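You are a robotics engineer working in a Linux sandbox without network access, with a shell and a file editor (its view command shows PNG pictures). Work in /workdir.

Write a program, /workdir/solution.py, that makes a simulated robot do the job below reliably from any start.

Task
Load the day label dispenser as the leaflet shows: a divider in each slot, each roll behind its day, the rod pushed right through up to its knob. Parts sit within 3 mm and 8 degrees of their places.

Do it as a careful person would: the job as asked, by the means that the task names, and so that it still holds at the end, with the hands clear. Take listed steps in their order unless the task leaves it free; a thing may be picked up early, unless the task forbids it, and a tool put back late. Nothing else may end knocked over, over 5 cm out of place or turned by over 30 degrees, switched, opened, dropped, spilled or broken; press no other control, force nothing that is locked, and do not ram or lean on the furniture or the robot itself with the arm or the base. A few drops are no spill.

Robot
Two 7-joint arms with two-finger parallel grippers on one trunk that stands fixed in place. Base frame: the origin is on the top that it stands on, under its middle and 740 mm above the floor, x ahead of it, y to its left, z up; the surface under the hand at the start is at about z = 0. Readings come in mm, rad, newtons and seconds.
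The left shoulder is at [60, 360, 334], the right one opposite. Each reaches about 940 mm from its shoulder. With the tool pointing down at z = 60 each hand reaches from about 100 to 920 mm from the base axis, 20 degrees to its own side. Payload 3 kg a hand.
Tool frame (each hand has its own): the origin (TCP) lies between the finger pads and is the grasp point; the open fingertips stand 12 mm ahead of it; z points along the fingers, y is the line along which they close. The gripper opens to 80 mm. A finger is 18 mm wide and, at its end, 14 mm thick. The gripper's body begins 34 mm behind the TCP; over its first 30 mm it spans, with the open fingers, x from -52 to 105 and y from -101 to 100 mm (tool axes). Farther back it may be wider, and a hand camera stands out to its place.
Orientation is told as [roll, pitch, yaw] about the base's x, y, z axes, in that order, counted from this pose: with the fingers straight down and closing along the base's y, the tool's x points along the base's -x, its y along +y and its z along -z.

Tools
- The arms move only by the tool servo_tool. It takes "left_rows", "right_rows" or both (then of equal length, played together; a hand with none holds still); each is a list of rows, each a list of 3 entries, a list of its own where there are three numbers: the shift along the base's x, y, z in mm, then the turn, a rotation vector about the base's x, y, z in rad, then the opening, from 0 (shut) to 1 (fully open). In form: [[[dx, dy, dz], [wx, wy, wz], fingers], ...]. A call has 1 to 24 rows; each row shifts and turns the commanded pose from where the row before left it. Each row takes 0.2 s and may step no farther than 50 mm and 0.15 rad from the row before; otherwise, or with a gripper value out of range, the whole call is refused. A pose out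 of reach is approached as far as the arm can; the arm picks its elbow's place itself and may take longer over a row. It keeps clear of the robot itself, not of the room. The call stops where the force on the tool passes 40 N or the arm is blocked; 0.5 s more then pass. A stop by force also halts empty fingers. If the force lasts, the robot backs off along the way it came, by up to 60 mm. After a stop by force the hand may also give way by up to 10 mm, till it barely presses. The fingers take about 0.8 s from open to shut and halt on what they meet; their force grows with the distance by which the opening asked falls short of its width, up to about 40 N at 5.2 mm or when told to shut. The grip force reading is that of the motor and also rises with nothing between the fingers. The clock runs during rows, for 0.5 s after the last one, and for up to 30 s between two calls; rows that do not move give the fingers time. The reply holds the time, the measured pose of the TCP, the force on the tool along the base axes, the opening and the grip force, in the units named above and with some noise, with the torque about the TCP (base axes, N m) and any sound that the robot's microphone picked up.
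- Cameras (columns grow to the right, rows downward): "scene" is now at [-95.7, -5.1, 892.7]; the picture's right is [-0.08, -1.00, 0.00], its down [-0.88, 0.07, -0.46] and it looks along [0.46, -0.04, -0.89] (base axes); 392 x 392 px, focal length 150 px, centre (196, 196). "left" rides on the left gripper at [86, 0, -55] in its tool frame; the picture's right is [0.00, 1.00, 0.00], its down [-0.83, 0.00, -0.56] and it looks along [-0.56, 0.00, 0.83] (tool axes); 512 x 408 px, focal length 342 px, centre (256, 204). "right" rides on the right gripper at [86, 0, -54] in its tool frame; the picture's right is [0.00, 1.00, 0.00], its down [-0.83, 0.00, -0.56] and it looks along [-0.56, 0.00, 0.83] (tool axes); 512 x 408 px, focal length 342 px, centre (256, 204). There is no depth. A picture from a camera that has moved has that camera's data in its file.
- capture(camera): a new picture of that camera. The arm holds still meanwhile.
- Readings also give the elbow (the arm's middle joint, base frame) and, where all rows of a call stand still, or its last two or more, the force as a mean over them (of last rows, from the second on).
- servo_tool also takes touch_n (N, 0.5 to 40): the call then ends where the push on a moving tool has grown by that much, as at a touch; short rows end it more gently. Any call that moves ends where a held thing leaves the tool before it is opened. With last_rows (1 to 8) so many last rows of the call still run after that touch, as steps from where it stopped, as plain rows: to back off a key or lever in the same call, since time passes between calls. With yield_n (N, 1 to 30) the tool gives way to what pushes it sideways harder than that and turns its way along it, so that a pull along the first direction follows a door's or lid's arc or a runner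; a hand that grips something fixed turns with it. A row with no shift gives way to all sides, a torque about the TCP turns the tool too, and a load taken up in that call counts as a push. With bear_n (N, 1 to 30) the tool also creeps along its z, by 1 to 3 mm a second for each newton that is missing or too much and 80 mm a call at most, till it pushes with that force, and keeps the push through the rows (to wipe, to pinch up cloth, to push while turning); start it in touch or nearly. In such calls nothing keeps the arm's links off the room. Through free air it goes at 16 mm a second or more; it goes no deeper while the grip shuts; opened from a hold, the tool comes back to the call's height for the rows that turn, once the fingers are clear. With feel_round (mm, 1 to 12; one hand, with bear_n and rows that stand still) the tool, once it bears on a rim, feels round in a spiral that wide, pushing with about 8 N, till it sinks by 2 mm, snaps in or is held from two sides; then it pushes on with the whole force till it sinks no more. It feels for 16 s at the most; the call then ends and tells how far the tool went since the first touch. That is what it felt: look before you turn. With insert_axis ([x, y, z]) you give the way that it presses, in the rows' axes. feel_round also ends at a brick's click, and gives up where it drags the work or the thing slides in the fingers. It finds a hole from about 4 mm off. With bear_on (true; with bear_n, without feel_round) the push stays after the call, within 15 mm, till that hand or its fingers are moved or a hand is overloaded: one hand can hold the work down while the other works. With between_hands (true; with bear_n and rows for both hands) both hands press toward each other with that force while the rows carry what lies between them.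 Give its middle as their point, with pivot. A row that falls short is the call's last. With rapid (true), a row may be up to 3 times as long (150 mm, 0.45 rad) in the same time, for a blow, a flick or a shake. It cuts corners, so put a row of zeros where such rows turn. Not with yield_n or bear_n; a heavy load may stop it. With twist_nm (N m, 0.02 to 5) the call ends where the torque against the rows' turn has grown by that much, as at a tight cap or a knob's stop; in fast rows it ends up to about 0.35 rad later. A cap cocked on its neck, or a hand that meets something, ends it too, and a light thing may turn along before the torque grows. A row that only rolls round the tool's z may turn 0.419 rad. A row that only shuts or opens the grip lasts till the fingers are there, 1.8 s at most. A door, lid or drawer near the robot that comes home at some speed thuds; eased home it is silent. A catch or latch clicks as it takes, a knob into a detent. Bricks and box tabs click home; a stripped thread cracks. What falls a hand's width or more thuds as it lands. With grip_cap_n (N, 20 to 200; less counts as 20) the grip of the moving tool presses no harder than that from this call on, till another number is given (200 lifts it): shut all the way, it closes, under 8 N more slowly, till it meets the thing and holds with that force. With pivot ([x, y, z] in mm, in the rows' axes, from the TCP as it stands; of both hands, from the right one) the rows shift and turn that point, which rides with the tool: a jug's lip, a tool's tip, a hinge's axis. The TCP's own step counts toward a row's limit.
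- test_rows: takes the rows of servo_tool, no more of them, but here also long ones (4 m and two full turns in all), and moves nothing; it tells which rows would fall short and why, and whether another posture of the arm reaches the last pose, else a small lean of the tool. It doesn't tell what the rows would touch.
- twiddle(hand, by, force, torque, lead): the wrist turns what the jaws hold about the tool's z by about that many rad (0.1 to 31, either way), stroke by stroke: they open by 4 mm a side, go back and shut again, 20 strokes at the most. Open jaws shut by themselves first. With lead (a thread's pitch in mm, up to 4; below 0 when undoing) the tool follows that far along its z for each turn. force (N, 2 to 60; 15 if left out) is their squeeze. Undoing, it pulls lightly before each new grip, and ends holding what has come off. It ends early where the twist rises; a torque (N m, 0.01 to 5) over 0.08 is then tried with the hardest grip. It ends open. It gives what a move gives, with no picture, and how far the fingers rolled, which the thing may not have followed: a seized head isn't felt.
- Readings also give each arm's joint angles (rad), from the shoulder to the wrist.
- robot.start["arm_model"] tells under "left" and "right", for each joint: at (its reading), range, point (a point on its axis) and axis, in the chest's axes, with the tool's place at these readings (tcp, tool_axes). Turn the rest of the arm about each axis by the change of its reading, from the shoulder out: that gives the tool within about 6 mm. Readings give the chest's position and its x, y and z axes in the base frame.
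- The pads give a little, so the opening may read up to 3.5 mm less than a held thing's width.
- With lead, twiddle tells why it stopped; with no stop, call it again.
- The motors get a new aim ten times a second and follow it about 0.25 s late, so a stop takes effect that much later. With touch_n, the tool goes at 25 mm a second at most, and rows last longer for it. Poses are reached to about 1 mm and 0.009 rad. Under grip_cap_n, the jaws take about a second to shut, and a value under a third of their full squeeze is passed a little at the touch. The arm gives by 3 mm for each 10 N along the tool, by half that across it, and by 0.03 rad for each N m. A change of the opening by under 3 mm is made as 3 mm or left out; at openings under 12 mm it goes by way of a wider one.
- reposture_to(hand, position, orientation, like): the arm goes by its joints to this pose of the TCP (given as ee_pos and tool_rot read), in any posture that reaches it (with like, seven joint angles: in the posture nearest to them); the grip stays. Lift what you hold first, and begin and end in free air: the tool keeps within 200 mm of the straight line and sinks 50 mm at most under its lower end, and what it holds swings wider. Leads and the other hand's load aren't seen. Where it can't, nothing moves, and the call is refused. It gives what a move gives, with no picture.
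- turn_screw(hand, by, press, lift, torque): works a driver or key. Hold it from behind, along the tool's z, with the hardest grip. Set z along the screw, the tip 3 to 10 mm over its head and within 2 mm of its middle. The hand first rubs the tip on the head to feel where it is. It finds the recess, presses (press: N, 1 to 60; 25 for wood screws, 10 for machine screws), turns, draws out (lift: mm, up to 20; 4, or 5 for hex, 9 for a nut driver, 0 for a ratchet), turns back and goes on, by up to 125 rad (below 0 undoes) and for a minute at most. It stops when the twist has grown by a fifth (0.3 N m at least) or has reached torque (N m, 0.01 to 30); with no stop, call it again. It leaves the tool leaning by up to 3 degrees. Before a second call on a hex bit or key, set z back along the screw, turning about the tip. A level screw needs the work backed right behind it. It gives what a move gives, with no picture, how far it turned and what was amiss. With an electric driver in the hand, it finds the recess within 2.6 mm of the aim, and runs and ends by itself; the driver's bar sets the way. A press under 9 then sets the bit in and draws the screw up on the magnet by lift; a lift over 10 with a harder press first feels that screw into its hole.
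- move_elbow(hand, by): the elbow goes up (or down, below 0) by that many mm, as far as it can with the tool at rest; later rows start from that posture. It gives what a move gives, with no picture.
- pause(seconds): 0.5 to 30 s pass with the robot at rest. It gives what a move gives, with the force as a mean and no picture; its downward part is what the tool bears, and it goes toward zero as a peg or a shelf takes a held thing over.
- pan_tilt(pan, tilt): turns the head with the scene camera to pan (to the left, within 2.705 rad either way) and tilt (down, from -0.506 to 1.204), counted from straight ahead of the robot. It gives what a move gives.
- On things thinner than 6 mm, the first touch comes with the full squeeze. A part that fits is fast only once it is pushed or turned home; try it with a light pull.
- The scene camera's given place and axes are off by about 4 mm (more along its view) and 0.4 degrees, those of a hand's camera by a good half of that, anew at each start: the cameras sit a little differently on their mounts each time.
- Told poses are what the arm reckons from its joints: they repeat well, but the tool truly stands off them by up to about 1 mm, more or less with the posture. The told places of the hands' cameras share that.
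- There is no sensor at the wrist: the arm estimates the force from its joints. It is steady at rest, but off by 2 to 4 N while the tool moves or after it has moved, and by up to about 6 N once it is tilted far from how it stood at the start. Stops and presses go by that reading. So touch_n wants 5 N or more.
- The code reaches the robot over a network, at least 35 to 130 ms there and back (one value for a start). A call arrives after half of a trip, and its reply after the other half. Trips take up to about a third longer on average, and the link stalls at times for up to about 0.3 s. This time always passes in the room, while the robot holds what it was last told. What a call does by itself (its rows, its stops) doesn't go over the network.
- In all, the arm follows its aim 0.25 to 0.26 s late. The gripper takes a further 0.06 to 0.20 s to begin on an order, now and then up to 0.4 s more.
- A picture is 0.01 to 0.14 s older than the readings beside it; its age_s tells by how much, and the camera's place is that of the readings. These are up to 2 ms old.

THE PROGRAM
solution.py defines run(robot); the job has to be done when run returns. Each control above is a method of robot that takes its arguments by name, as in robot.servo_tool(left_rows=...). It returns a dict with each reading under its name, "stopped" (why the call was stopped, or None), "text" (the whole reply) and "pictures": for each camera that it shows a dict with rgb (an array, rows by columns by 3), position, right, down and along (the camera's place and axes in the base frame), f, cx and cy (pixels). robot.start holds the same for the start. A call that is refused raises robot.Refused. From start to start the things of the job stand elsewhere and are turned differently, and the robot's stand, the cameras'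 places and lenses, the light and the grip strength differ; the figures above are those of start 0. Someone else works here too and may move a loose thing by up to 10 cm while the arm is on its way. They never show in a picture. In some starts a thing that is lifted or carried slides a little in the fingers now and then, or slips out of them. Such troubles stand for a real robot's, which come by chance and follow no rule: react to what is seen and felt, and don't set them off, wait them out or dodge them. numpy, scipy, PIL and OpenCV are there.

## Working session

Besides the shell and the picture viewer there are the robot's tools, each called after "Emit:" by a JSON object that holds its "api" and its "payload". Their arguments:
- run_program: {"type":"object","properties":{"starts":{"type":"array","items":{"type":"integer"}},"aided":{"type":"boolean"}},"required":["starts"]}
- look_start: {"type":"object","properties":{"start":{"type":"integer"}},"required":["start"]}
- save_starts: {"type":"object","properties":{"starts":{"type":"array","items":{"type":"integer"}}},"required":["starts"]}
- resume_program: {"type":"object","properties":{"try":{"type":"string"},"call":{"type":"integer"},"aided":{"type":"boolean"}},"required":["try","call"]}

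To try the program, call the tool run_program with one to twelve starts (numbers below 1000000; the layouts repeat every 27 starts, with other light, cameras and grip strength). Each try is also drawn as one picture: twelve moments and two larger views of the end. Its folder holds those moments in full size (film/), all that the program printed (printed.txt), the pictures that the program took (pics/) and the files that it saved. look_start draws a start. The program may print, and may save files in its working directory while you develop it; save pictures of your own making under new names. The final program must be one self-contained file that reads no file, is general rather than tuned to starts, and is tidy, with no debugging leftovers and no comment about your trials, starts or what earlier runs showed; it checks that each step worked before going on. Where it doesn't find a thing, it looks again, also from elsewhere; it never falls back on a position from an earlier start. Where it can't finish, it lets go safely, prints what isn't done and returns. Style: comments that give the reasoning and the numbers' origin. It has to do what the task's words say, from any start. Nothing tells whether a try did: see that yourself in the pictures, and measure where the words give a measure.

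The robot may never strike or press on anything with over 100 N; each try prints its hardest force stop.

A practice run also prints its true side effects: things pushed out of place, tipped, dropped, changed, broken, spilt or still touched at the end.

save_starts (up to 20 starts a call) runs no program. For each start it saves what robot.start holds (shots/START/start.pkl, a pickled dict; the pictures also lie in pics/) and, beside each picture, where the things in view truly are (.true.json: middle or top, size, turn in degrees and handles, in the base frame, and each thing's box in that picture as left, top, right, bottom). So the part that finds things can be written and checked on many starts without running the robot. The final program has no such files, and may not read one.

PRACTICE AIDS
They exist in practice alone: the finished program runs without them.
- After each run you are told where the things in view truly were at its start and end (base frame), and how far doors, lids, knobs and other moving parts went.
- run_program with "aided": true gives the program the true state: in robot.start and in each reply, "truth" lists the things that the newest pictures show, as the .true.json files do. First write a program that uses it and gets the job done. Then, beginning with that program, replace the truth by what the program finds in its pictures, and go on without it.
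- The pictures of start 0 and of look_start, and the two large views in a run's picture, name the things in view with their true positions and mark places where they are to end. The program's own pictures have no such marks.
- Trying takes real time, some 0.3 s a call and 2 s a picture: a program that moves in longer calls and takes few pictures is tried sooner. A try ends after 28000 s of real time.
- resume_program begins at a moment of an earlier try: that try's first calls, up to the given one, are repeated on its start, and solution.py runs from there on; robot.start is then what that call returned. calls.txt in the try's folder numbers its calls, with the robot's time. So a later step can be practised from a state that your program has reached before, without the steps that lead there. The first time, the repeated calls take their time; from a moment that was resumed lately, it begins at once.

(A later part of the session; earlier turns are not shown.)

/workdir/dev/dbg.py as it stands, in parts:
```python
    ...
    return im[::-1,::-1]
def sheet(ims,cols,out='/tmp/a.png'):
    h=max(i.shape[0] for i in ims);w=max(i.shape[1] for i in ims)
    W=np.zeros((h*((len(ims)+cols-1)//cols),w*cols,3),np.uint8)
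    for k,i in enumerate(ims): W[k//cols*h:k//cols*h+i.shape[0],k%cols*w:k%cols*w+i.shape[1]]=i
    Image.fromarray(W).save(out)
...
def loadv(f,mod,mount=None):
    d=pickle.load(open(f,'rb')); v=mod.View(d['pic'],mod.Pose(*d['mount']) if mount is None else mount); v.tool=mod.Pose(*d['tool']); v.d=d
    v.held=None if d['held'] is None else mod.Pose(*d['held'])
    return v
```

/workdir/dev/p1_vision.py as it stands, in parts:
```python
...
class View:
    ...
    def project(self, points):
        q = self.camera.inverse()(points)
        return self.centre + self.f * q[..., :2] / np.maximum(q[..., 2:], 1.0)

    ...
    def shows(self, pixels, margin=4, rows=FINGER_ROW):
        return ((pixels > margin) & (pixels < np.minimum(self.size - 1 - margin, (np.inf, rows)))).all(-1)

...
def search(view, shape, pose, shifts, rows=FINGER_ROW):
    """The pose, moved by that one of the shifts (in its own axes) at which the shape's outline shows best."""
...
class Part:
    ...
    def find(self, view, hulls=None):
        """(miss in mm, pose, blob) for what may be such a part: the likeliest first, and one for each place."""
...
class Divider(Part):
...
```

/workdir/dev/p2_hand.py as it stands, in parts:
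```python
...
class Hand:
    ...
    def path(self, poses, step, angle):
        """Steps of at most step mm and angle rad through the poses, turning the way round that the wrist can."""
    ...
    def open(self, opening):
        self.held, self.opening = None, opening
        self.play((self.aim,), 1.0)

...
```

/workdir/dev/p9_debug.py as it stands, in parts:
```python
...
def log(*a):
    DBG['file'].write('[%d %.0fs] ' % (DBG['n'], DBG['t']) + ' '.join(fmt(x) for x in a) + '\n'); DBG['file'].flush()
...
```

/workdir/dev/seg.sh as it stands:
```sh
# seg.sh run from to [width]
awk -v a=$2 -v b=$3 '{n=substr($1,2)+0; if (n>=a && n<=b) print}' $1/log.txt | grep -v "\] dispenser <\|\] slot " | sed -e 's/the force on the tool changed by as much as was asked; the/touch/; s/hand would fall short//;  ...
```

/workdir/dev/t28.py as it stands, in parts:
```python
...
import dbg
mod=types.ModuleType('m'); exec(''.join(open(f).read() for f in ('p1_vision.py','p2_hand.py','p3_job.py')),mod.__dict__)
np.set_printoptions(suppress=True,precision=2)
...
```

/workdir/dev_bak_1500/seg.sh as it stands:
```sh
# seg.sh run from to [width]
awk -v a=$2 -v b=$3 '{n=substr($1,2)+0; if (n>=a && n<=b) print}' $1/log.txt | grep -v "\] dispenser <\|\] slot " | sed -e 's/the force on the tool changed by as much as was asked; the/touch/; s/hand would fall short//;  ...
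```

Emit:
{"api": "run_program", "payload": {"starts": [0,1,3,4,6], "aided": true}}

```text
start 0: the program ran to its end; ended at 1512 s after 972 calls; force stops 0; side effects: none; picture: runs/043_start0/film.png
truly, at the start (base frame, mm): day label dispenser middle [375.0, -80.0, 33.0], turned -88.0 degrees; monday label roll middle [351.0, 199.0, 31.0], turned -90.0 degrees; tuesday label roll middle [226.0, 187.0, 31.0], turned -90.0 degrees; wednesday label roll middle [225.0, 303.0, 31.0], turned -90.0 degrees; thursday label roll middle [351.0, 137.0, 31.0], turned -90.0 degrees; friday label roll middle [226.0, 245.0, 31.0], turned -90.0 degrees; saturday label roll middle [351.0, 261.0, 31.0], turned -90.0 degrees; sunday label roll middle [226.0, 129.0, 31.0], turned -90.0 degrees; roll divider middle [232.0, -345.0, 36.0], turned -90.0 degrees; roll divider middle [232.0, -395.0, 36.0], turned -90.0 degrees; roll divider middle [347.0, -395.0, 36.0], turned -90.0 degrees; dispenser rod middle [327.0, -470.0, 18.0], turned 180.0 degrees; day label leaflet middle [597.0, -90.0, 133.0], turned -90.0 degrees; black divider tray middle [327.0, -395.0, 10.0], turned -90.0 degrees; white roll tray middle [321.0, 216.0, 6.0], turned -90.0 degrees
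truly, at the end (base frame, mm): day label dispenser middle [375.0, -80.0, 33.0], turned -88.0 degrees; monday label roll middle [351.0, 199.0, 31.0], turned -90.0 degrees; tuesday label roll middle [226.0, 187.0, 31.0], turned -90.0 degrees; wednesday label roll middle [225.0, 303.0, 31.0], turned -90.0 degrees; thursday label roll middle [351.0, 137.0, 31.0], turned -90.0 degrees; friday label roll middle [226.0, 245.0, 31.0], turned -90.0 degrees; saturday label roll middle [351.0, 261.0, 31.0], turned -90.0 degrees; sunday label roll middle [226.0, 129.0, 31.0], turned -90.0 degrees; roll divider middle [380.0, 2.0, 37.0], turned -88.0 degrees; roll divider middle [232.0, -346.0, 36.0], turned -90.0 degrees; roll divider middle [232.0, -396.0, 36.0], turned -90.0 degrees; roll divider middle [381.0, -31.0, 37.0], turned -88.0 degrees; roll divider middle [394.0, -126.0, 28.0], turned -178.0 degrees; roll divider middle [347.0, -396.0, 36.0], turned -90.0 degrees; dispenser rod middle [327.0, -471.0, 18.0], turned 180.0 degrees; black divider tray middle [327.0, -396.0, 10.0], turned -90.0 degrees
Trouble: the part slipped out of the fingers.
Trouble: the fingers missed the part.
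Trouble: no hand can get at the divider.
Trouble: the fingers missed the part.
Trouble: the fingers missed the part.
Trouble: no hand can get at the divider.
Trouble: the fingers missed the part.
Trouble: no hand can get at the divider.
Trouble: the fingers missed the part.
Trouble: the fingers missed the part.
Trouble: the fingers missed the part.
Trouble: no hand can get at the divider.
Trouble: the fingers missed the part.
Trouble: the fingers missed the part.
Trouble: the fingers missed the part.
Trouble: no hand can get at the divider.
Trouble: the fingers missed the part.
Trouble: the fingers missed the part.
Giving up: a step failed time after time. Not in place: divider 4, divider 5, divider 6, Monday roll, Tuesday roll, Wednesday roll, Thursday roll, Friday roll, Saturday roll, Sunday roll, rod.

start 1: the program ran to its end; ended at 948 s after 778 calls; force stops 1, the hardest at 40 N; side effects: none; picture: runs/043_start1/film.png
truly, at the start (base frame, mm): day label dispenser middle [333.0, -83.0, 33.0], turned -99.0 degrees; monday label roll middle [357.0, 198.0, 31.0], turned -90.0 degrees; tuesday label roll middle [232.0, 186.0, 31.0], turned -90.0 degrees; wednesday label roll middle [232.0, 302.0, 31.0], turned -90.0 degrees; thursday label roll middle [357.0, 136.0, 31.0], turned -90.0 degrees; friday label roll middle [232.0, 244.0, 31.0], turned -90.0 degrees; saturday label roll middle [357.0, 260.0, 31.0], turned -90.0 degrees; sunday label roll middle [232.0, 128.0, 31.0], turned -90.0 degrees; roll divider middle [232.0, -295.0, 36.0], turned -90.0 degrees; roll divider middle [232.0, -345.0, 36.0], turned -90.0 degrees; roll divider middle [232.0, -395.0, 36.0], turned -90.0 degrees; roll divider middle [347.0, -295.0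, 36.0], turned -90.0 degrees; roll divider middle [347.0, -345.0, 36.0], turned -90.0 degrees; roll divider middle [347.0, -395.0, 36.0], turned -90.0 degrees; dispenser rod middle [327.0, -470.0, 18.0], turned -180.0 degrees; day label leaflet middle [597.0, -90.0, 133.0], turned -90.0 degrees
truly, at the end (base frame, mm): day label dispenser middle [329.0, -82.0, 33.0], turned -98.0 degrees; monday label roll middle [357.0, 198.0, 31.0], turned -90.0 degrees; tuesday label roll middle [232.0, 186.0, 31.0], turned -90.0 degrees; wednesday label roll middle [232.0, 302.0, 31.0], turned -90.0 degrees; thursday label roll middle [357.0, 136.0, 31.0], turned -90.0 degrees; friday label roll middle [232.0, 244.0, 31.0], turned -90.0 degrees; saturday label roll middle [357.0, 260.0, 31.0], turned -90.0 degrees; sunday label roll middle [232.0, 128.0, 31.0], turned -90.0 degrees; roll divider middle [349.0, -2.0, 37.0], turned -98.0 degrees; roll divider middle [327.0, -166.0, 37.0], turned 82.0 degrees; roll divider middle [335.0, -100.0, 37.0], turned -98.0 degrees; roll divider middle [345.0, -34.0, 37.0], turned -98.0 degrees; roll divider middle [340.0, -67.0, 37.0], turned -98.0 degrees; roll divider middle [331.0, -132.0, 37.0], turned -98.0 degrees; dispenser rod middle [327.0, -469.0, 18.0], turned 180.0 degrees; black divider tray middle [327.0, -394.0, 10.0], turned -90.0 degrees
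Trouble: the part slipped out of the fingers.
Trouble: the fingers missed the part.
Trouble: the divider has to be laid elsewhere first.
Trouble: the fingers missed the part.
Trouble: the divider has to be laid elsewhere first.
Trouble: the fingers missed the part.
Trouble: the part slipped out of the fingers.
Trouble: the fingers missed the part.
Trouble: the divider has to be laid elsewhere first.
Trouble: the fingers missed the part.
The dispenser is loaded.

start 3: the program ran to its end; ended at 1476 s after 1105 calls; force stops 0; side effects: none; picture: runs/043_start3/film.png
truly, at the start (base frame, mm): day label dispenser middle [324.0, -90.0, 33.0], turned -72.0 degrees; monday label roll middle [357.0, 198.0, 31.0], turned -90.0 degrees; tuesday label roll middle [232.0, 186.0, 31.0], turned -90.0 degrees; wednesday label roll middle [232.0, 302.0, 31.0], turned -90.0 degrees; thursday label roll middle [357.0, 136.0, 31.0], turned -90.0 degrees; friday label roll middle [232.0, 244.0, 31.0], turned -90.0 degrees; saturday label roll middle [357.0, 260.0, 31.0], turned -90.0 degrees; sunday label roll middle [232.0, 128.0, 31.0], turned -90.0 degrees; roll divider middle [232.0, -295.0, 36.0], turned -90.0 degrees; roll divider middle [232.0, -345.0, 36.0], turned -90.0 degrees; roll divider middle [232.0, -395.0, 36.0], turned -90.0 degrees; roll divider middle [347.0, -345.0, 36.0], turned -90.0 degrees; roll divider middle [347.0, -395.0, 36.0], turned -90.0 degrees; dispenser rod middle [327.0, -470.0, 18.0], turned 180.0 degrees; day label leaflet middle [597.0, -90.0, 133.0], turned -90.0 degrees; white roll tray middle [327.0, 215.0, 6.0], turned -90.0 degrees
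truly, at the end (base frame, mm): day label dispenser middle [329.0, -21.0, 33.0], turned -83.0 degrees; monday label roll middle [359.0, 236.0, 31.0], turned -86.0 degrees; tuesday label roll middle [236.0, 216.0, 31.0], turned -86.0 degrees; wednesday label roll middle [228.0, 332.0, 31.0], turned -86.0 degrees; thursday label roll middle [363.0, 174.0, 31.0], turned -86.0 degrees; friday label roll middle [232.0, 274.0, 31.0], turned -86.0 degrees; saturday label roll middle [355.0, 298.0, 31.0], turned -86.0 degrees; sunday label roll middle [240.0, 158.0, 31.0], turned -86.0 degrees; roll divider middle [327.0, 63.0, 37.0], turned -83.0 degrees; roll divider middle [335.0, -3.0, 37.0], turned -83.0 degrees; roll divider middle [340.0, -36.0, 37.0], turned -83.0 degrees; roll divider middle [255.0, -128.0, 2.0], turned -84.0 degrees; roll divider middle [332.0, 30.0, 37.0], turned -83.0 degrees; roll divider middle [343.0, -69.0, 37.0], turned -82.0 degrees; dispenser rod middle [347.0, -367.0, 18.0], turned -171.0 degrees; black divider tray middle [331.0, -294.0, 10.0], turned -82.0 degrees
Trouble: the part slipped out of the fingers.
Trouble: the fingers missed the part.
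Trouble: the fingers missed the part.
Trouble: the fingers missed the part.
Trouble: the fingers missed the part.
Trouble: the fingers missed the part.
Trouble: the fingers missed the part.
Trouble: the fingers missed the part.
Trouble: the fingers missed the part.
Trouble: the fingers missed the part.
Trouble: the fingers missed the part.
Trouble: the fingers missed the part.
Trouble: the fingers missed the part.
Trouble: the part slipped out of the fingers.
Trouble: the fingers missed the part.
Trouble: the fingers missed the part.
Trouble: the fingers missed the part.
Trouble: the divider is nowhere to be seen.
Trouble: the left hand didn't get where it was sent.
Trouble: the left hand didn't get where it was sent.
Trouble: the left hand didn't get where it was sent.
Trouble: the left hand didn't get where it was sent.
Trouble: the left hand didn't get where it was sent.
Trouble: the left hand didn't get where it was sent.
Trouble: the left hand didn't get where it was sent.
Trouble: the left hand didn't get where it was sent.
Trouble: the left hand didn't get where it was sent.
Trouble: the left hand didn't get where it was sent.
Trouble: the left hand didn't get where it was sent.
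Trouble: the left hand didn't get where it was sent.
Trouble: the left hand didn't get where it was sent.
Trouble: the left hand didn't get where it was sent.
Trouble: the left hand didn't get where it was sent.
Trouble: the left hand didn't get where it was sent.
Trouble: the left hand didn't get where it was sent.
Giving up: a step failed time after time. Not in place: divider 6, Monday roll, Tuesday roll, Wednesday roll, Thursday roll, Friday roll, Saturday roll, Sunday roll, rod.

start 4: the program ran to its end; ended at 809 s after 791 calls; force stops 1, the hardest at 40 N; side effects: none; picture: runs/043_start4/film.png
truly, at the start (base frame, mm): day label dispenser middle [342.0, -101.0, 33.0], turned -95.0 degrees; monday label roll middle [357.0, 198.0, 31.0], turned -90.0 degrees; tuesday label roll middle [232.0, 186.0, 31.0], turned -90.0 degrees; wednesday label roll middle [232.0, 302.0, 31.0], turned -90.0 degrees; thursday label roll middle [357.0, 136.0, 31.0], turned -90.0 degrees; friday label roll middle [232.0, 244.0, 31.0], turned -90.0 degrees; saturday label roll middle [357.0, 260.0, 31.0], turned -90.0 degrees; sunday label roll middle [232.0, 128.0, 31.0], turned -90.0 degrees; roll divider middle [232.0, -295.0, 36.0], turned -90.0 degrees; roll divider middle [232.0, -345.0, 36.0], turned -90.0 degrees; roll divider middle [347.0, -295.0, 36.0], turned -90.0 degrees; roll divider middle [347.0, -345.0, 36.0], turned -90.0 degrees; roll divider middle [347.0, -395.0, 36.0], turned -90.0 degrees; dispenser rod middle [327.0, -470.0, 18.0], turned 180.0 degrees; day label leaflet middle [597.0, -90.0, 133.0], turned -90.0 degrees; white roll tray middle [327.0, 215.0, 6.0], turned -90.0 degrees
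truly, at the end (base frame, mm): day label dispenser middle [343.0, -102.0, 33.0], turned -95.0 degrees; monday label roll middle [357.0, 198.0, 31.0], turned -90.0 degrees; tuesday label roll middle [232.0, 186.0, 31.0], turned -90.0 degrees; wednesday label roll middle [232.0, 302.0, 31.0], turned -90.0 degrees; thursday label roll middle [357.0, 136.0, 31.0], turned -90.0 degrees; friday label roll middle [232.0, 244.0, 31.0], turned -90.0 degrees; saturday label roll middle [357.0, 260.0, 31.0], turned -90.0 degrees; sunday label roll middle [232.0, 128.0, 31.0], turned -90.0 degrees; roll divider middle [356.0, -53.0, 37.0], turned -95.0 degrees; roll divider middle [317.0, -139.0, 32.0], turned 179.0 degrees; roll divider middle [232.0, -395.0, 36.0], turned -90.0 degrees; roll divider middle [359.0, -20.0, 37.0], turned -95.0 degrees; roll divider middle [353.0, -86.0, 37.0], turned 85.0 degrees; roll divider middle [347.0, -395.0, 36.0], turned -90.0 degrees; dispenser rod middle [327.0, -470.0, 18.0], turned -180.0 degrees; black divider tray middle [327.0, -395.0, 10.0], turned -90.0 degrees
Trouble: the part slipped out of the fingers.
Trouble: the divider has to be laid elsewhere first.
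Trouble: the divider has to be laid elsewhere first.
Trouble: the fingers missed the part.
Trouble: the part slipped out of the fingers.
Trouble: the dispenser doesn't stay in sight.
Trouble: the dispenser doesn't stay in sight.
Trouble: the dispenser doesn't stay in sight.
Trouble: the dispenser doesn't stay in sight.
Trouble: the dispenser doesn't stay in sight.
Trouble: the dispenser doesn't stay in sight.
Trouble: the dispenser doesn't stay in sight.
Trouble: the dispenser doesn't stay in sight.
Trouble: the dispenser doesn't stay in sight.
Trouble: the dispenser doesn't stay in sight.
Trouble: the dispenser doesn't stay in sight.
Trouble: the dispenser doesn't stay in sight.
Trouble: the dispenser doesn't stay in sight.
Trouble: the dispenser doesn't stay in sight.
Trouble: the dispenser doesn't stay in sight.
Trouble: the dispenser doesn't stay in sight.
Trouble: the dispenser doesn't stay in sight.
Giving up: a step failed time after time. Not in place: divider 4, divider 5, divider 6, Monday roll, Tuesday roll, Wednesday roll, Thursday roll, Friday roll, Saturday roll, Sunday roll, rod.

start 6: the program ran to its end; ended at 1861 s after 1450 calls; force stops 0; side effects: none; picture: runs/043_start6/film.png
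truly, at the start (base frame, mm): day label dispenser middle [291.0, -86.0, 33.0], turned -105.0 degrees; monday label roll middle [357.0, 198.0, 31.0], turned -90.0 degrees; tuesday label roll middle [232.0, 186.0, 31.0], turned -90.0 degrees; wednesday label roll middle [232.0, 302.0, 31.0], turned -90.0 degrees; thursday label roll middle [357.0, 136.0, 31.0], turned -90.0 degrees; friday label roll middle [232.0, 244.0, 31.0], turned -90.0 degrees; saturday label roll middle [357.0, 260.0, 31.0], turned -90.0 degrees; sunday label roll middle [232.0, 128.0, 31.0], turned -90.0 degrees; roll divider middle [232.0, -345.0, 36.0], turned -90.0 degrees; dispenser rod middle [327.0, -470.0, 18.0], turned -180.0 degrees; day label leaflet middle [598.0, -75.0, 133.0], turned -90.0 degrees; black divider tray middle [327.0, -395.0, 10.0], turned -90.0 degrees; white roll tray middle [327.0, 215.0, 6.0], turned -90.0 degrees
truly, at the end (base frame, mm): day label dispenser middle [292.0, -87.0, 33.0], turned -105.0 degrees; monday label roll middle [357.0, 198.0, 31.0], turned -90.0 degrees; tuesday label roll middle [232.0, 186.0, 31.0], turned -90.0 degrees; wednesday label roll middle [232.0, 302.0, 31.0], turned -90.0 degrees; thursday label roll middle [357.0, 136.0, 31.0], turned -90.0 degrees; friday label roll middle [232.0, 244.0, 31.0], turned -90.0 degrees; saturday label roll middle [357.0, 260.0, 31.0], turned -90.0 degrees; sunday label roll middle [232.0, 128.0, 31.0], turned -90.0 degrees; roll divider middle [304.0, -73.0, 37.0], turned -105.0 degrees; roll divider middle [296.0, -105.0, 37.0], turned -105.0 degrees; roll divider middle [279.0, -169.0, 37.0], turned 75.0 degrees; roll divider middle [287.0, -137.0, 37.0], turned 75.0 degrees; dispenser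 rod middle [331.0, -448.0, 18.0], turned -179.0 degrees; black divider tray middle [328.0, -373.0, 10.0], turned -88.0 degrees; white roll tray middle [327.0, 215.0, 6.0], turned -90.0 degrees
Trouble: the part slipped out of the fingers.
Trouble: the fingers missed the part.
Trouble: the part slipped out of the fingers.
Trouble: the fingers missed the part.
Trouble: the fingers missed the part.
Trouble: the fingers missed the part.
Trouble: the fingers missed the part.
Trouble: the fingers missed the part.
Trouble: the fingers missed the part.
Trouble: the fingers missed the part.
Trouble: the fingers missed the part.
Trouble: the fingers missed the part.
Trouble: the fingers missed the part.
Trouble: the divider has to be laid elsewhere first.
Trouble: the fingers missed the part.
Trouble: the fingers missed the part.
Trouble: the fingers missed the part.
Trouble: the fingers missed the part.
Trouble: the fingers missed the part.
The dispenser is loaded.
```

```bash
cd /workdir; cat > dev/miss.py <<'E'
import sys,re
for d in sys.argv[1:]:
    print('==',d); L=open(d+'/log.txt').read().split('\n'); last=None; ins=''
    for l in L:
        l=re.sub(' +',' ',l)
        if 'inspect' in l: ins=l
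        m=re.match(r'\[(\d+) .*take (\w+) (\S+) <\[(.*?)\] \[(.*?)\]> (\S+)',l)
        if m:
            from scipy.spatial.transform import Rotation as R; import numpy as np
            M=R.from_rotvec(np.radians(np.array(m[5].split(),float))).as_matrix()
            q=re.search(r'<\[(.*?)\] \[(.*?)\]> (\S+)',ins); N=R.from_rotvec(np.radians(np.array(q[2].split(),float))).as_matrix()
            last='%s %s %s at %s tilt %d/%d gap %s | part %s slope %d sh %s'%(m[1],m[2][0],m[3],np.array(m[4].split(),float).round().astype(int),np.degrees(np.arccos(-M[2,2])),np.degrees(np.arcsin(abs(M[2,1]))),m[6][:4],np.array(q[1].split(),float).round().astype(int),np.degrees(np.arccos(abs(N[2,1]))),q[3])
        if 'felt' in l and last: last+=' felt '+l.split()[-1]
        if 'closed' in l and last: last+=' w '+l.split()[-1]
        if 'TROUBLE' in l and last: print(last,'->',l.split('TROUBLE')[1][:22]); last=None
        if 'divider in' in l and last:
            if ' faces ' not in last or 'slope 90' not in last: print(last,'-> ok')
            last=None
E
python dev/miss.py runs/043_start{0,3,6} | cut -c1-170
```

```text
== runs/043_start0
69 r faces at [ 346 -346   59] tilt 31/0 gap 13.1 | part [ 346 -346   47] slope 90 sh 0.68 felt 1.56 ->  the part slipped out 
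115 r faces at [343 -90  70] tilt 21/2 gap 19.2 | part [343 -92  58] slope 87 sh 0.60 felt 0.87 ->  the fingers missed th
217 l faces at [ 353 -124   65] tilt 25/5 gap 15.3 | part [ 351 -123   53] slope 84 sh 0.67 felt 1.29 ->  the fingers missed th
262 r odd at [344 -98  62] tilt 37/1 gap 12.6 | part [344 -87  55] slope 88 sh 0.63 felt 1.73 ->  the fingers missed th
367 r faces at [349 -83  65] tilt 14/4 gap 4.95 | part [348 -82  53] slope 85 sh 0.67 felt 1.36 ->  the fingers missed th
467 r faces at [342 -76  66] tilt 26/2 gap 1.33 | part [343 -87  59] slope 87 sh 0.56 felt 1.00 ->  the fingers missed th
517 l faces at [ 352 -127   64] tilt 25/4 gap 15.2 | part [ 351 -125   53] slope 85 sh 0.66 felt 0.65 ->  the fingers missed th
579 l odd at [329 -56  41] tilt 38/4 gap 3.62 | part [339 -57  58] slope 78 sh 0.53 felt 2.48 ->  the fingers missed th
687 l faces at [ 352 -114   66] tilt 24/5 gap 16.5 | part [ 351 -113   54] slope 84 sh 0.66 felt 1.81 ->  the fingers missed th
749 l faces at [351 -80  67] tilt 11/4 gap 3.71 | part [350 -79  55] slope 85 sh 0.66 felt 1.65 ->  the fingers missed th
806 r odd at [344 -88  56] tilt 43/0 gap 5.02 | part [344 -83  39] slope 89 sh 0.64 felt 0.44 ->  the fingers missed th
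923 l odd at [350 -82  63] tilt 31/3 gap 1.85 | part [349 -72  55] slope 86 sh 0.67 felt 0.91 ->  the fingers missed th
966 l faces at [ 352 -120   64] tilt 25/5 gap 14.6 | part [ 351 -118   52] slope 84 sh 0.66 felt 1.59 ->  the fingers missed th
== runs/043_start3
42 r faces at [ 347 -295   59] tilt 31/0 gap 12.9 | part [ 347 -295   47] slope 89 sh 0.77 felt 1.22 ->  the part slipped out 
66 r faces at [ 299 -123   72] tilt 33/5 gap 20.4 | part [ 300 -123   60] slope 84 sh 0.61 felt 1.44 ->  the fingers missed th
94 l odd at [ 304 -126   67] tilt 38/12 gap 14.4 | part [ 294 -107   53] slope 77 sh 0.56 felt 2.83 ->  the fingers missed th
120 l faces at [283 -62  48] tilt 37/9 gap 3.95 | part [284 -61  36] slope 80 sh 0.67 felt 1.92 ->  the fingers missed th
148 r faces at [ 292 -107   83] tilt 34/8 gap 28.5 | part [ 294 -106   71] slope 81 sh 0.60 felt 1.95 ->  the fingers missed th
176 l odd at [ 311 -127   53] tilt 25/7 gap 5.99 | part [ 304 -112   39] slope 82 sh 0.55 felt 2.27 ->  the fingers missed th
224 r faces at [ 314 -191  113] tilt 25/8 gap 31.9 | part [ 312 -181  106] slope 81 sh 0.54 felt 1.02 ->  the fingers missed th
275 r end-on at [ 270 -235   10] tilt 0/0 gap 1.98 | part [ 277 -208    2] slope 0 sh 0.96 felt 13.70 ->  the fingers missed th
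343 r odd at [ 274 -219   10] tilt 0/0 gap 6.16 | part [ 277 -208    2] slope 0 sh 0.98 felt 6.17 ->  the fingers missed th
374 l odd at [ 306 -118   44] tilt 4/1 gap 0.04 | part [ 304 -119   60] slope 84 sh 0.63 felt 0.18 ->  the fingers missed th
429 r odd at [ 272 -191   10] tilt 0/0 gap 6.08 | part [ 272 -179    2] slope 0 sh 0.94 felt 6.00 ->  the fingers missed th
492 l odd at [ 267 -155   10] tilt 0/0 gap 6.12 | part [ 267 -146    2] slope 0 sh 0.96 felt 14.02 ->  the fingers missed th
516 l faces at [297 -53  71] tilt 28/3 gap 20.1 | part [298 -54  59] slope 86 sh 0.63 felt 1.80 ->  the fingers missed th
613 r faces at [ 242 -290   58] tilt 31/0 gap 13.6 | part [ 242 -290   46] slope 89 sh 0.79 felt 0.66 -> ok
638 r faces at [ 365 -316   59] tilt 31/0 gap 18.0 | part [ 365 -316   47] slope 89 sh 0.77 felt 1.10 ->  the part slipped out 
699 l odd at [ 267 -155   10] tilt 0/0 gap 5.97 | part [ 267 -146    2] slope 0 sh 0.95 felt 14.17 ->  the fingers missed th
760 r odd at [ 266 -158   10] tilt 0/0 gap 6.23 | part [ 266 -146    2] slope 0 sh 0.97 felt 6.05 ->  the fingers missed th
796 r faces at [298 -26  67] tilt 15/2 gap 4.13 | part [299 -26  55] slope 87 sh 0.63 felt 1.34 ->  the fingers missed th
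885 r end-on at [ 350 -273   19] tilt 19/0 gap 4.36 | part [ 346 -244   20] slope 19 sh 0.97 felt 0.83 -> ok
== runs/043_start6
16 r faces at [ 232 -295   59] tilt 31/0 gap 8.91 | part [ 232 -295   47] slope 89 sh 0.77 felt 0.98 -> ok
44 r faces at [ 347 -295   59] tilt 31/0 gap 13.2 | part [ 347 -295   47] slope 90 sh 0.69 felt 0.73 ->  the part slipped out 
83 r faces at [ 248 -140   93] tilt 32/1 gap 36.0 | part [ 248 -140   81] slope 88 sh 0.66 felt 0.94 ->  the fingers missed th
176 r faces at [ 346 -348   58] tilt 31/4 gap 8.97 | part [ 346 -347   46] slope 85 sh 0.79 felt 1.63 ->  the part slipped out 
214 r faces at [ 239 -146   73] tilt 23/10 gap 19.2 | part [ 236 -146   61] slope 79 sh 0.57 felt 1.82 ->  the fingers missed th
245 r faces at [294  16  85] tilt 22/6 gap 7.80 | part [293  15  73] slope 83 sh 0.66 felt 1.88 ->  the fingers missed th
276 r faces at [267 -67  56] tilt 10/1 gap 11.2 | part [265 -75  48] slope 88 sh 0.63 felt 3.20 ->  the fingers missed th
298 r faces at [259 -92  82] tilt 25/1 gap 28.6 | part [260 -91  70] slope 88 sh 0.67 felt 1.52 ->  the fingers missed th
356 r faces at [ 256 -118   90] tilt 30/0 gap 32.9 | part [ 256 -118   78] slope 89 sh 0.70 felt 0.91 ->  the fingers missed th
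392 r faces at [ 247 -142   93] tilt 26/1 gap 35.6 | part [ 248 -141   81] slope 88 sh 0.67 felt 2.37 ->  the fingers missed th
450 r faces at [ 256 -122  106] tilt 38/1 gap 11.4 | part [ 253 -133  102] slope 88 sh 0.54 felt 1.74 ->  the fingers missed th
603 r faces at [ 354 -389   52] tilt 33/28 gap 7.23 | part [ 353 -384   41] slope 61 sh 0.79 felt 2.59 ->  the fingers missed th
650 r faces at [ 254 -117   56] tilt 35/2 gap 6.53 | part [ 253 -121   45] slope 87 sh 0.64 felt 1.14 ->  the fingers missed th
700 r faces at [ 250 -139   54] tilt 25/4 gap 7.13 | part [ 248 -140   42] slope 85 sh 0.62 felt 1.55 ->  the fingers missed th
784 l odd at [ 287 -292   19] tilt 11/3 gap 4.97 | part [ 284 -300   11] slope 9 sh 0.90 felt 2.25 ->  the divider has to be
838 l end-on at [183 -37  10] tilt 0/0 gap 3.07 | part [175 -64   2] slope 0 sh 0.98 felt 2.65 -> ok
880 r end-on at [ 353 -341   14] tilt 13/6 gap 2.76 | part [ 352 -369   21] slope 29 sh 0.71 felt 9.21 ->  the fingers missed th
932 r faces at [ 241 -126   53] tilt 23/7 gap 3.38 | part [ 239 -127   41] slope 82 sh 0.57 felt 0.96 ->  the fingers missed th
1039 r faces at [ 324 -164   84] tilt 24/0 gap 26.0 | part [ 324 -166   72] slope 89 sh 0.59 felt 1.23 ->  the fingers missed th
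1073 r faces at [282  -7  89] tilt 39/3 gap 11.4 | part [282  -9  77] slope 86 sh 0.59 felt 1.70 ->  the fingers missed th
1206 l faces at [296  13  80] tilt 33/4 gap 5.43 | part [295  13  68] slope 85 sh 0.68 felt 2.05 ->  the fingers missed th
1367 r end-on at [ 346 -390   24] tilt 11/1 gap 10.9 | part [ 346 -416   11] slope 11 sh 0.78 felt 1.09 -> ok
1409 r end-on at [ 352 -340   18] tilt 3/0 gap 9.43 | part [ 353 -369   21] slope 20 sh 0.91 felt 1.17 -> ok
```

```bash
cd /workdir; grep -n -m2 "left hand didn't" runs/043_start3/log.txt; n=$(grep -m1 "left hand didn't" runs/043_start3/log.txt | sed 's/\[\([0-9]*\).*/\1/'); sh dev/seg.sh runs/043_start3 $((n-12)) $((n+14)) 210; echo; sh dev/seg.sh runs/043_start0 116 160 170 | grep -v "^.*test.*other" | head -24
```

```text
375:[1023 1305s] TROUBLE the left hand didn't get where it was sent
377:[1028 1315s] TROUBLE the left hand didn't get where it was sent
[1011 1294s] inspect divider None 0.00
[1019 1300s] inspect divider None 0.00
[1019 1300s] TROUBLE the divider is nowhere to be seen
[1023 1305s] TROUBLE the left hand didn't get where it was sent
[1028 1315s] TROUBLE the left hand didn't get where it was sent
[1033 1325s] TROUBLE the left hand didn't get where it was sent

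[117 161s] felt 0.87
[120 164s] TROUBLE the fingers missed the part
[135 179s] inspect divider <[ 402.62 -125.94 30.97] [58.54 49.61 82.99]> 0.67
[141 191s] inspect divider <[ 403.24 -125.72 30.87] [59.95 55.58 74.89]> 0.97
[147 205s] inspect divider <[ 401.99 -126.24 31.3 ] [59.76 56.4 74.27]> 0.97
[152 214s] inspect divider <[343.47 -94.46 55.59] [-3.22 -0.02 92.36]> 0.68
[159 228s] inspect divider <[ 333.37 -134.54 13.65] [ 48.81 59.91 -79.61]> 0.52
```

```bash
cd /workdir; python - <<'E'
import sys,types,numpy as np,glob,cv2
sys.path.insert(0,'dev')
import dbg
mod=types.ModuleType('m'); exec(''.join(open('dev/'+f).read() for f in ('p1_vision.py','p2_hand.py','p3_job.py')),mod.__dict__)
np.set_printoptions(suppress=True,precision=1)
ims=[]
for f in sorted(glob.glob('runs/043_start3/v9[1-9]?.pkl')+glob.glob('runs/043_start3/v10[01]?.pkl')):
    v=dbg.loadv(f,mod); px=v.project(np.array([255,-128,2.]))
    if not v.shows(px) or v.camera.p[2]<300: continue
    c=[(round(m,1),p.p.round()) for m,p,h in mod.Divider().find(v) if np.linalg.norm(p.p[:2]-(255,-128))<40]
    print(f[-8:],v.camera.p,px,c[:2])
    x,y=px.astype(int); g=np.pad(v.grey,70); ims.append(cv2.resize(np.clip((g[y:y+140,x:x+140]-60)*1.6,0,255).astype(np.uint8),None,fx=2,fy=2))
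cv2.imwrite('/tmp/a.png',np.hstack(ims[:6]))
E
sh dev/seg.sh runs/043_start3 905 1010 120 | grep inspect | head
```

```text
1005.pkl [ 279.  -107.6  381.1] [235.6 112.6] [(np.float64(2.2), array([ 254., -118.,    6.]))]
v927.pkl [ 316.2 -279.2  431.8] [378.6 101.9] [(np.float64(3.1), array([ 253., -135.,   45.]))]
v930.pkl [318.1 -17.3 431.4] [163.4 100.4] [(np.float64(2.0), array([ 253., -117.,    6.]))]
v944.pkl [ 297.7 -216.8  401.1] [330.8 217.9] [(np.float64(4.6), array([ 255., -128.,   45.]))]
v947.pkl [297.6  42.9 401.7] [110.1 218. ] [(np.float64(1.1), array([ 253., -117.,    6.]))]
v992.pkl [ 278.2 -366.2  380.5] [476.8 111.9] [(np.float64(3.4), array([ 254., -120.,    6.])), (np.float64(23.6), array([ 290., -130.,   45.]))]
[935 1208s] inspect divider <[ 254.27 -119.45 0.75] [ 2.99 -112.7 -133.18]> 0.71
[953 1232s] inspect divider None 0.00
[966 1241s] inspect divider <[285.71 526.54 65.66] [-100.18 -41.12 101.86]> 0.31
[976 1252s] inspect divider <[ 250.69 -120.16 -10.75] [-102.84 8.01 24.13]> 0.63
[981 1258s] inspect divider None 0.00
[997 1276s] inspect divider <[ 404. -361.17 34.98] [ 10.51 -108.85 -2.92]> 0.54
[1002 1282s] inspect divider <[ 383.14 -112.88 3.24] [ 66.16 70.79 -60.35]> 0.46
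```

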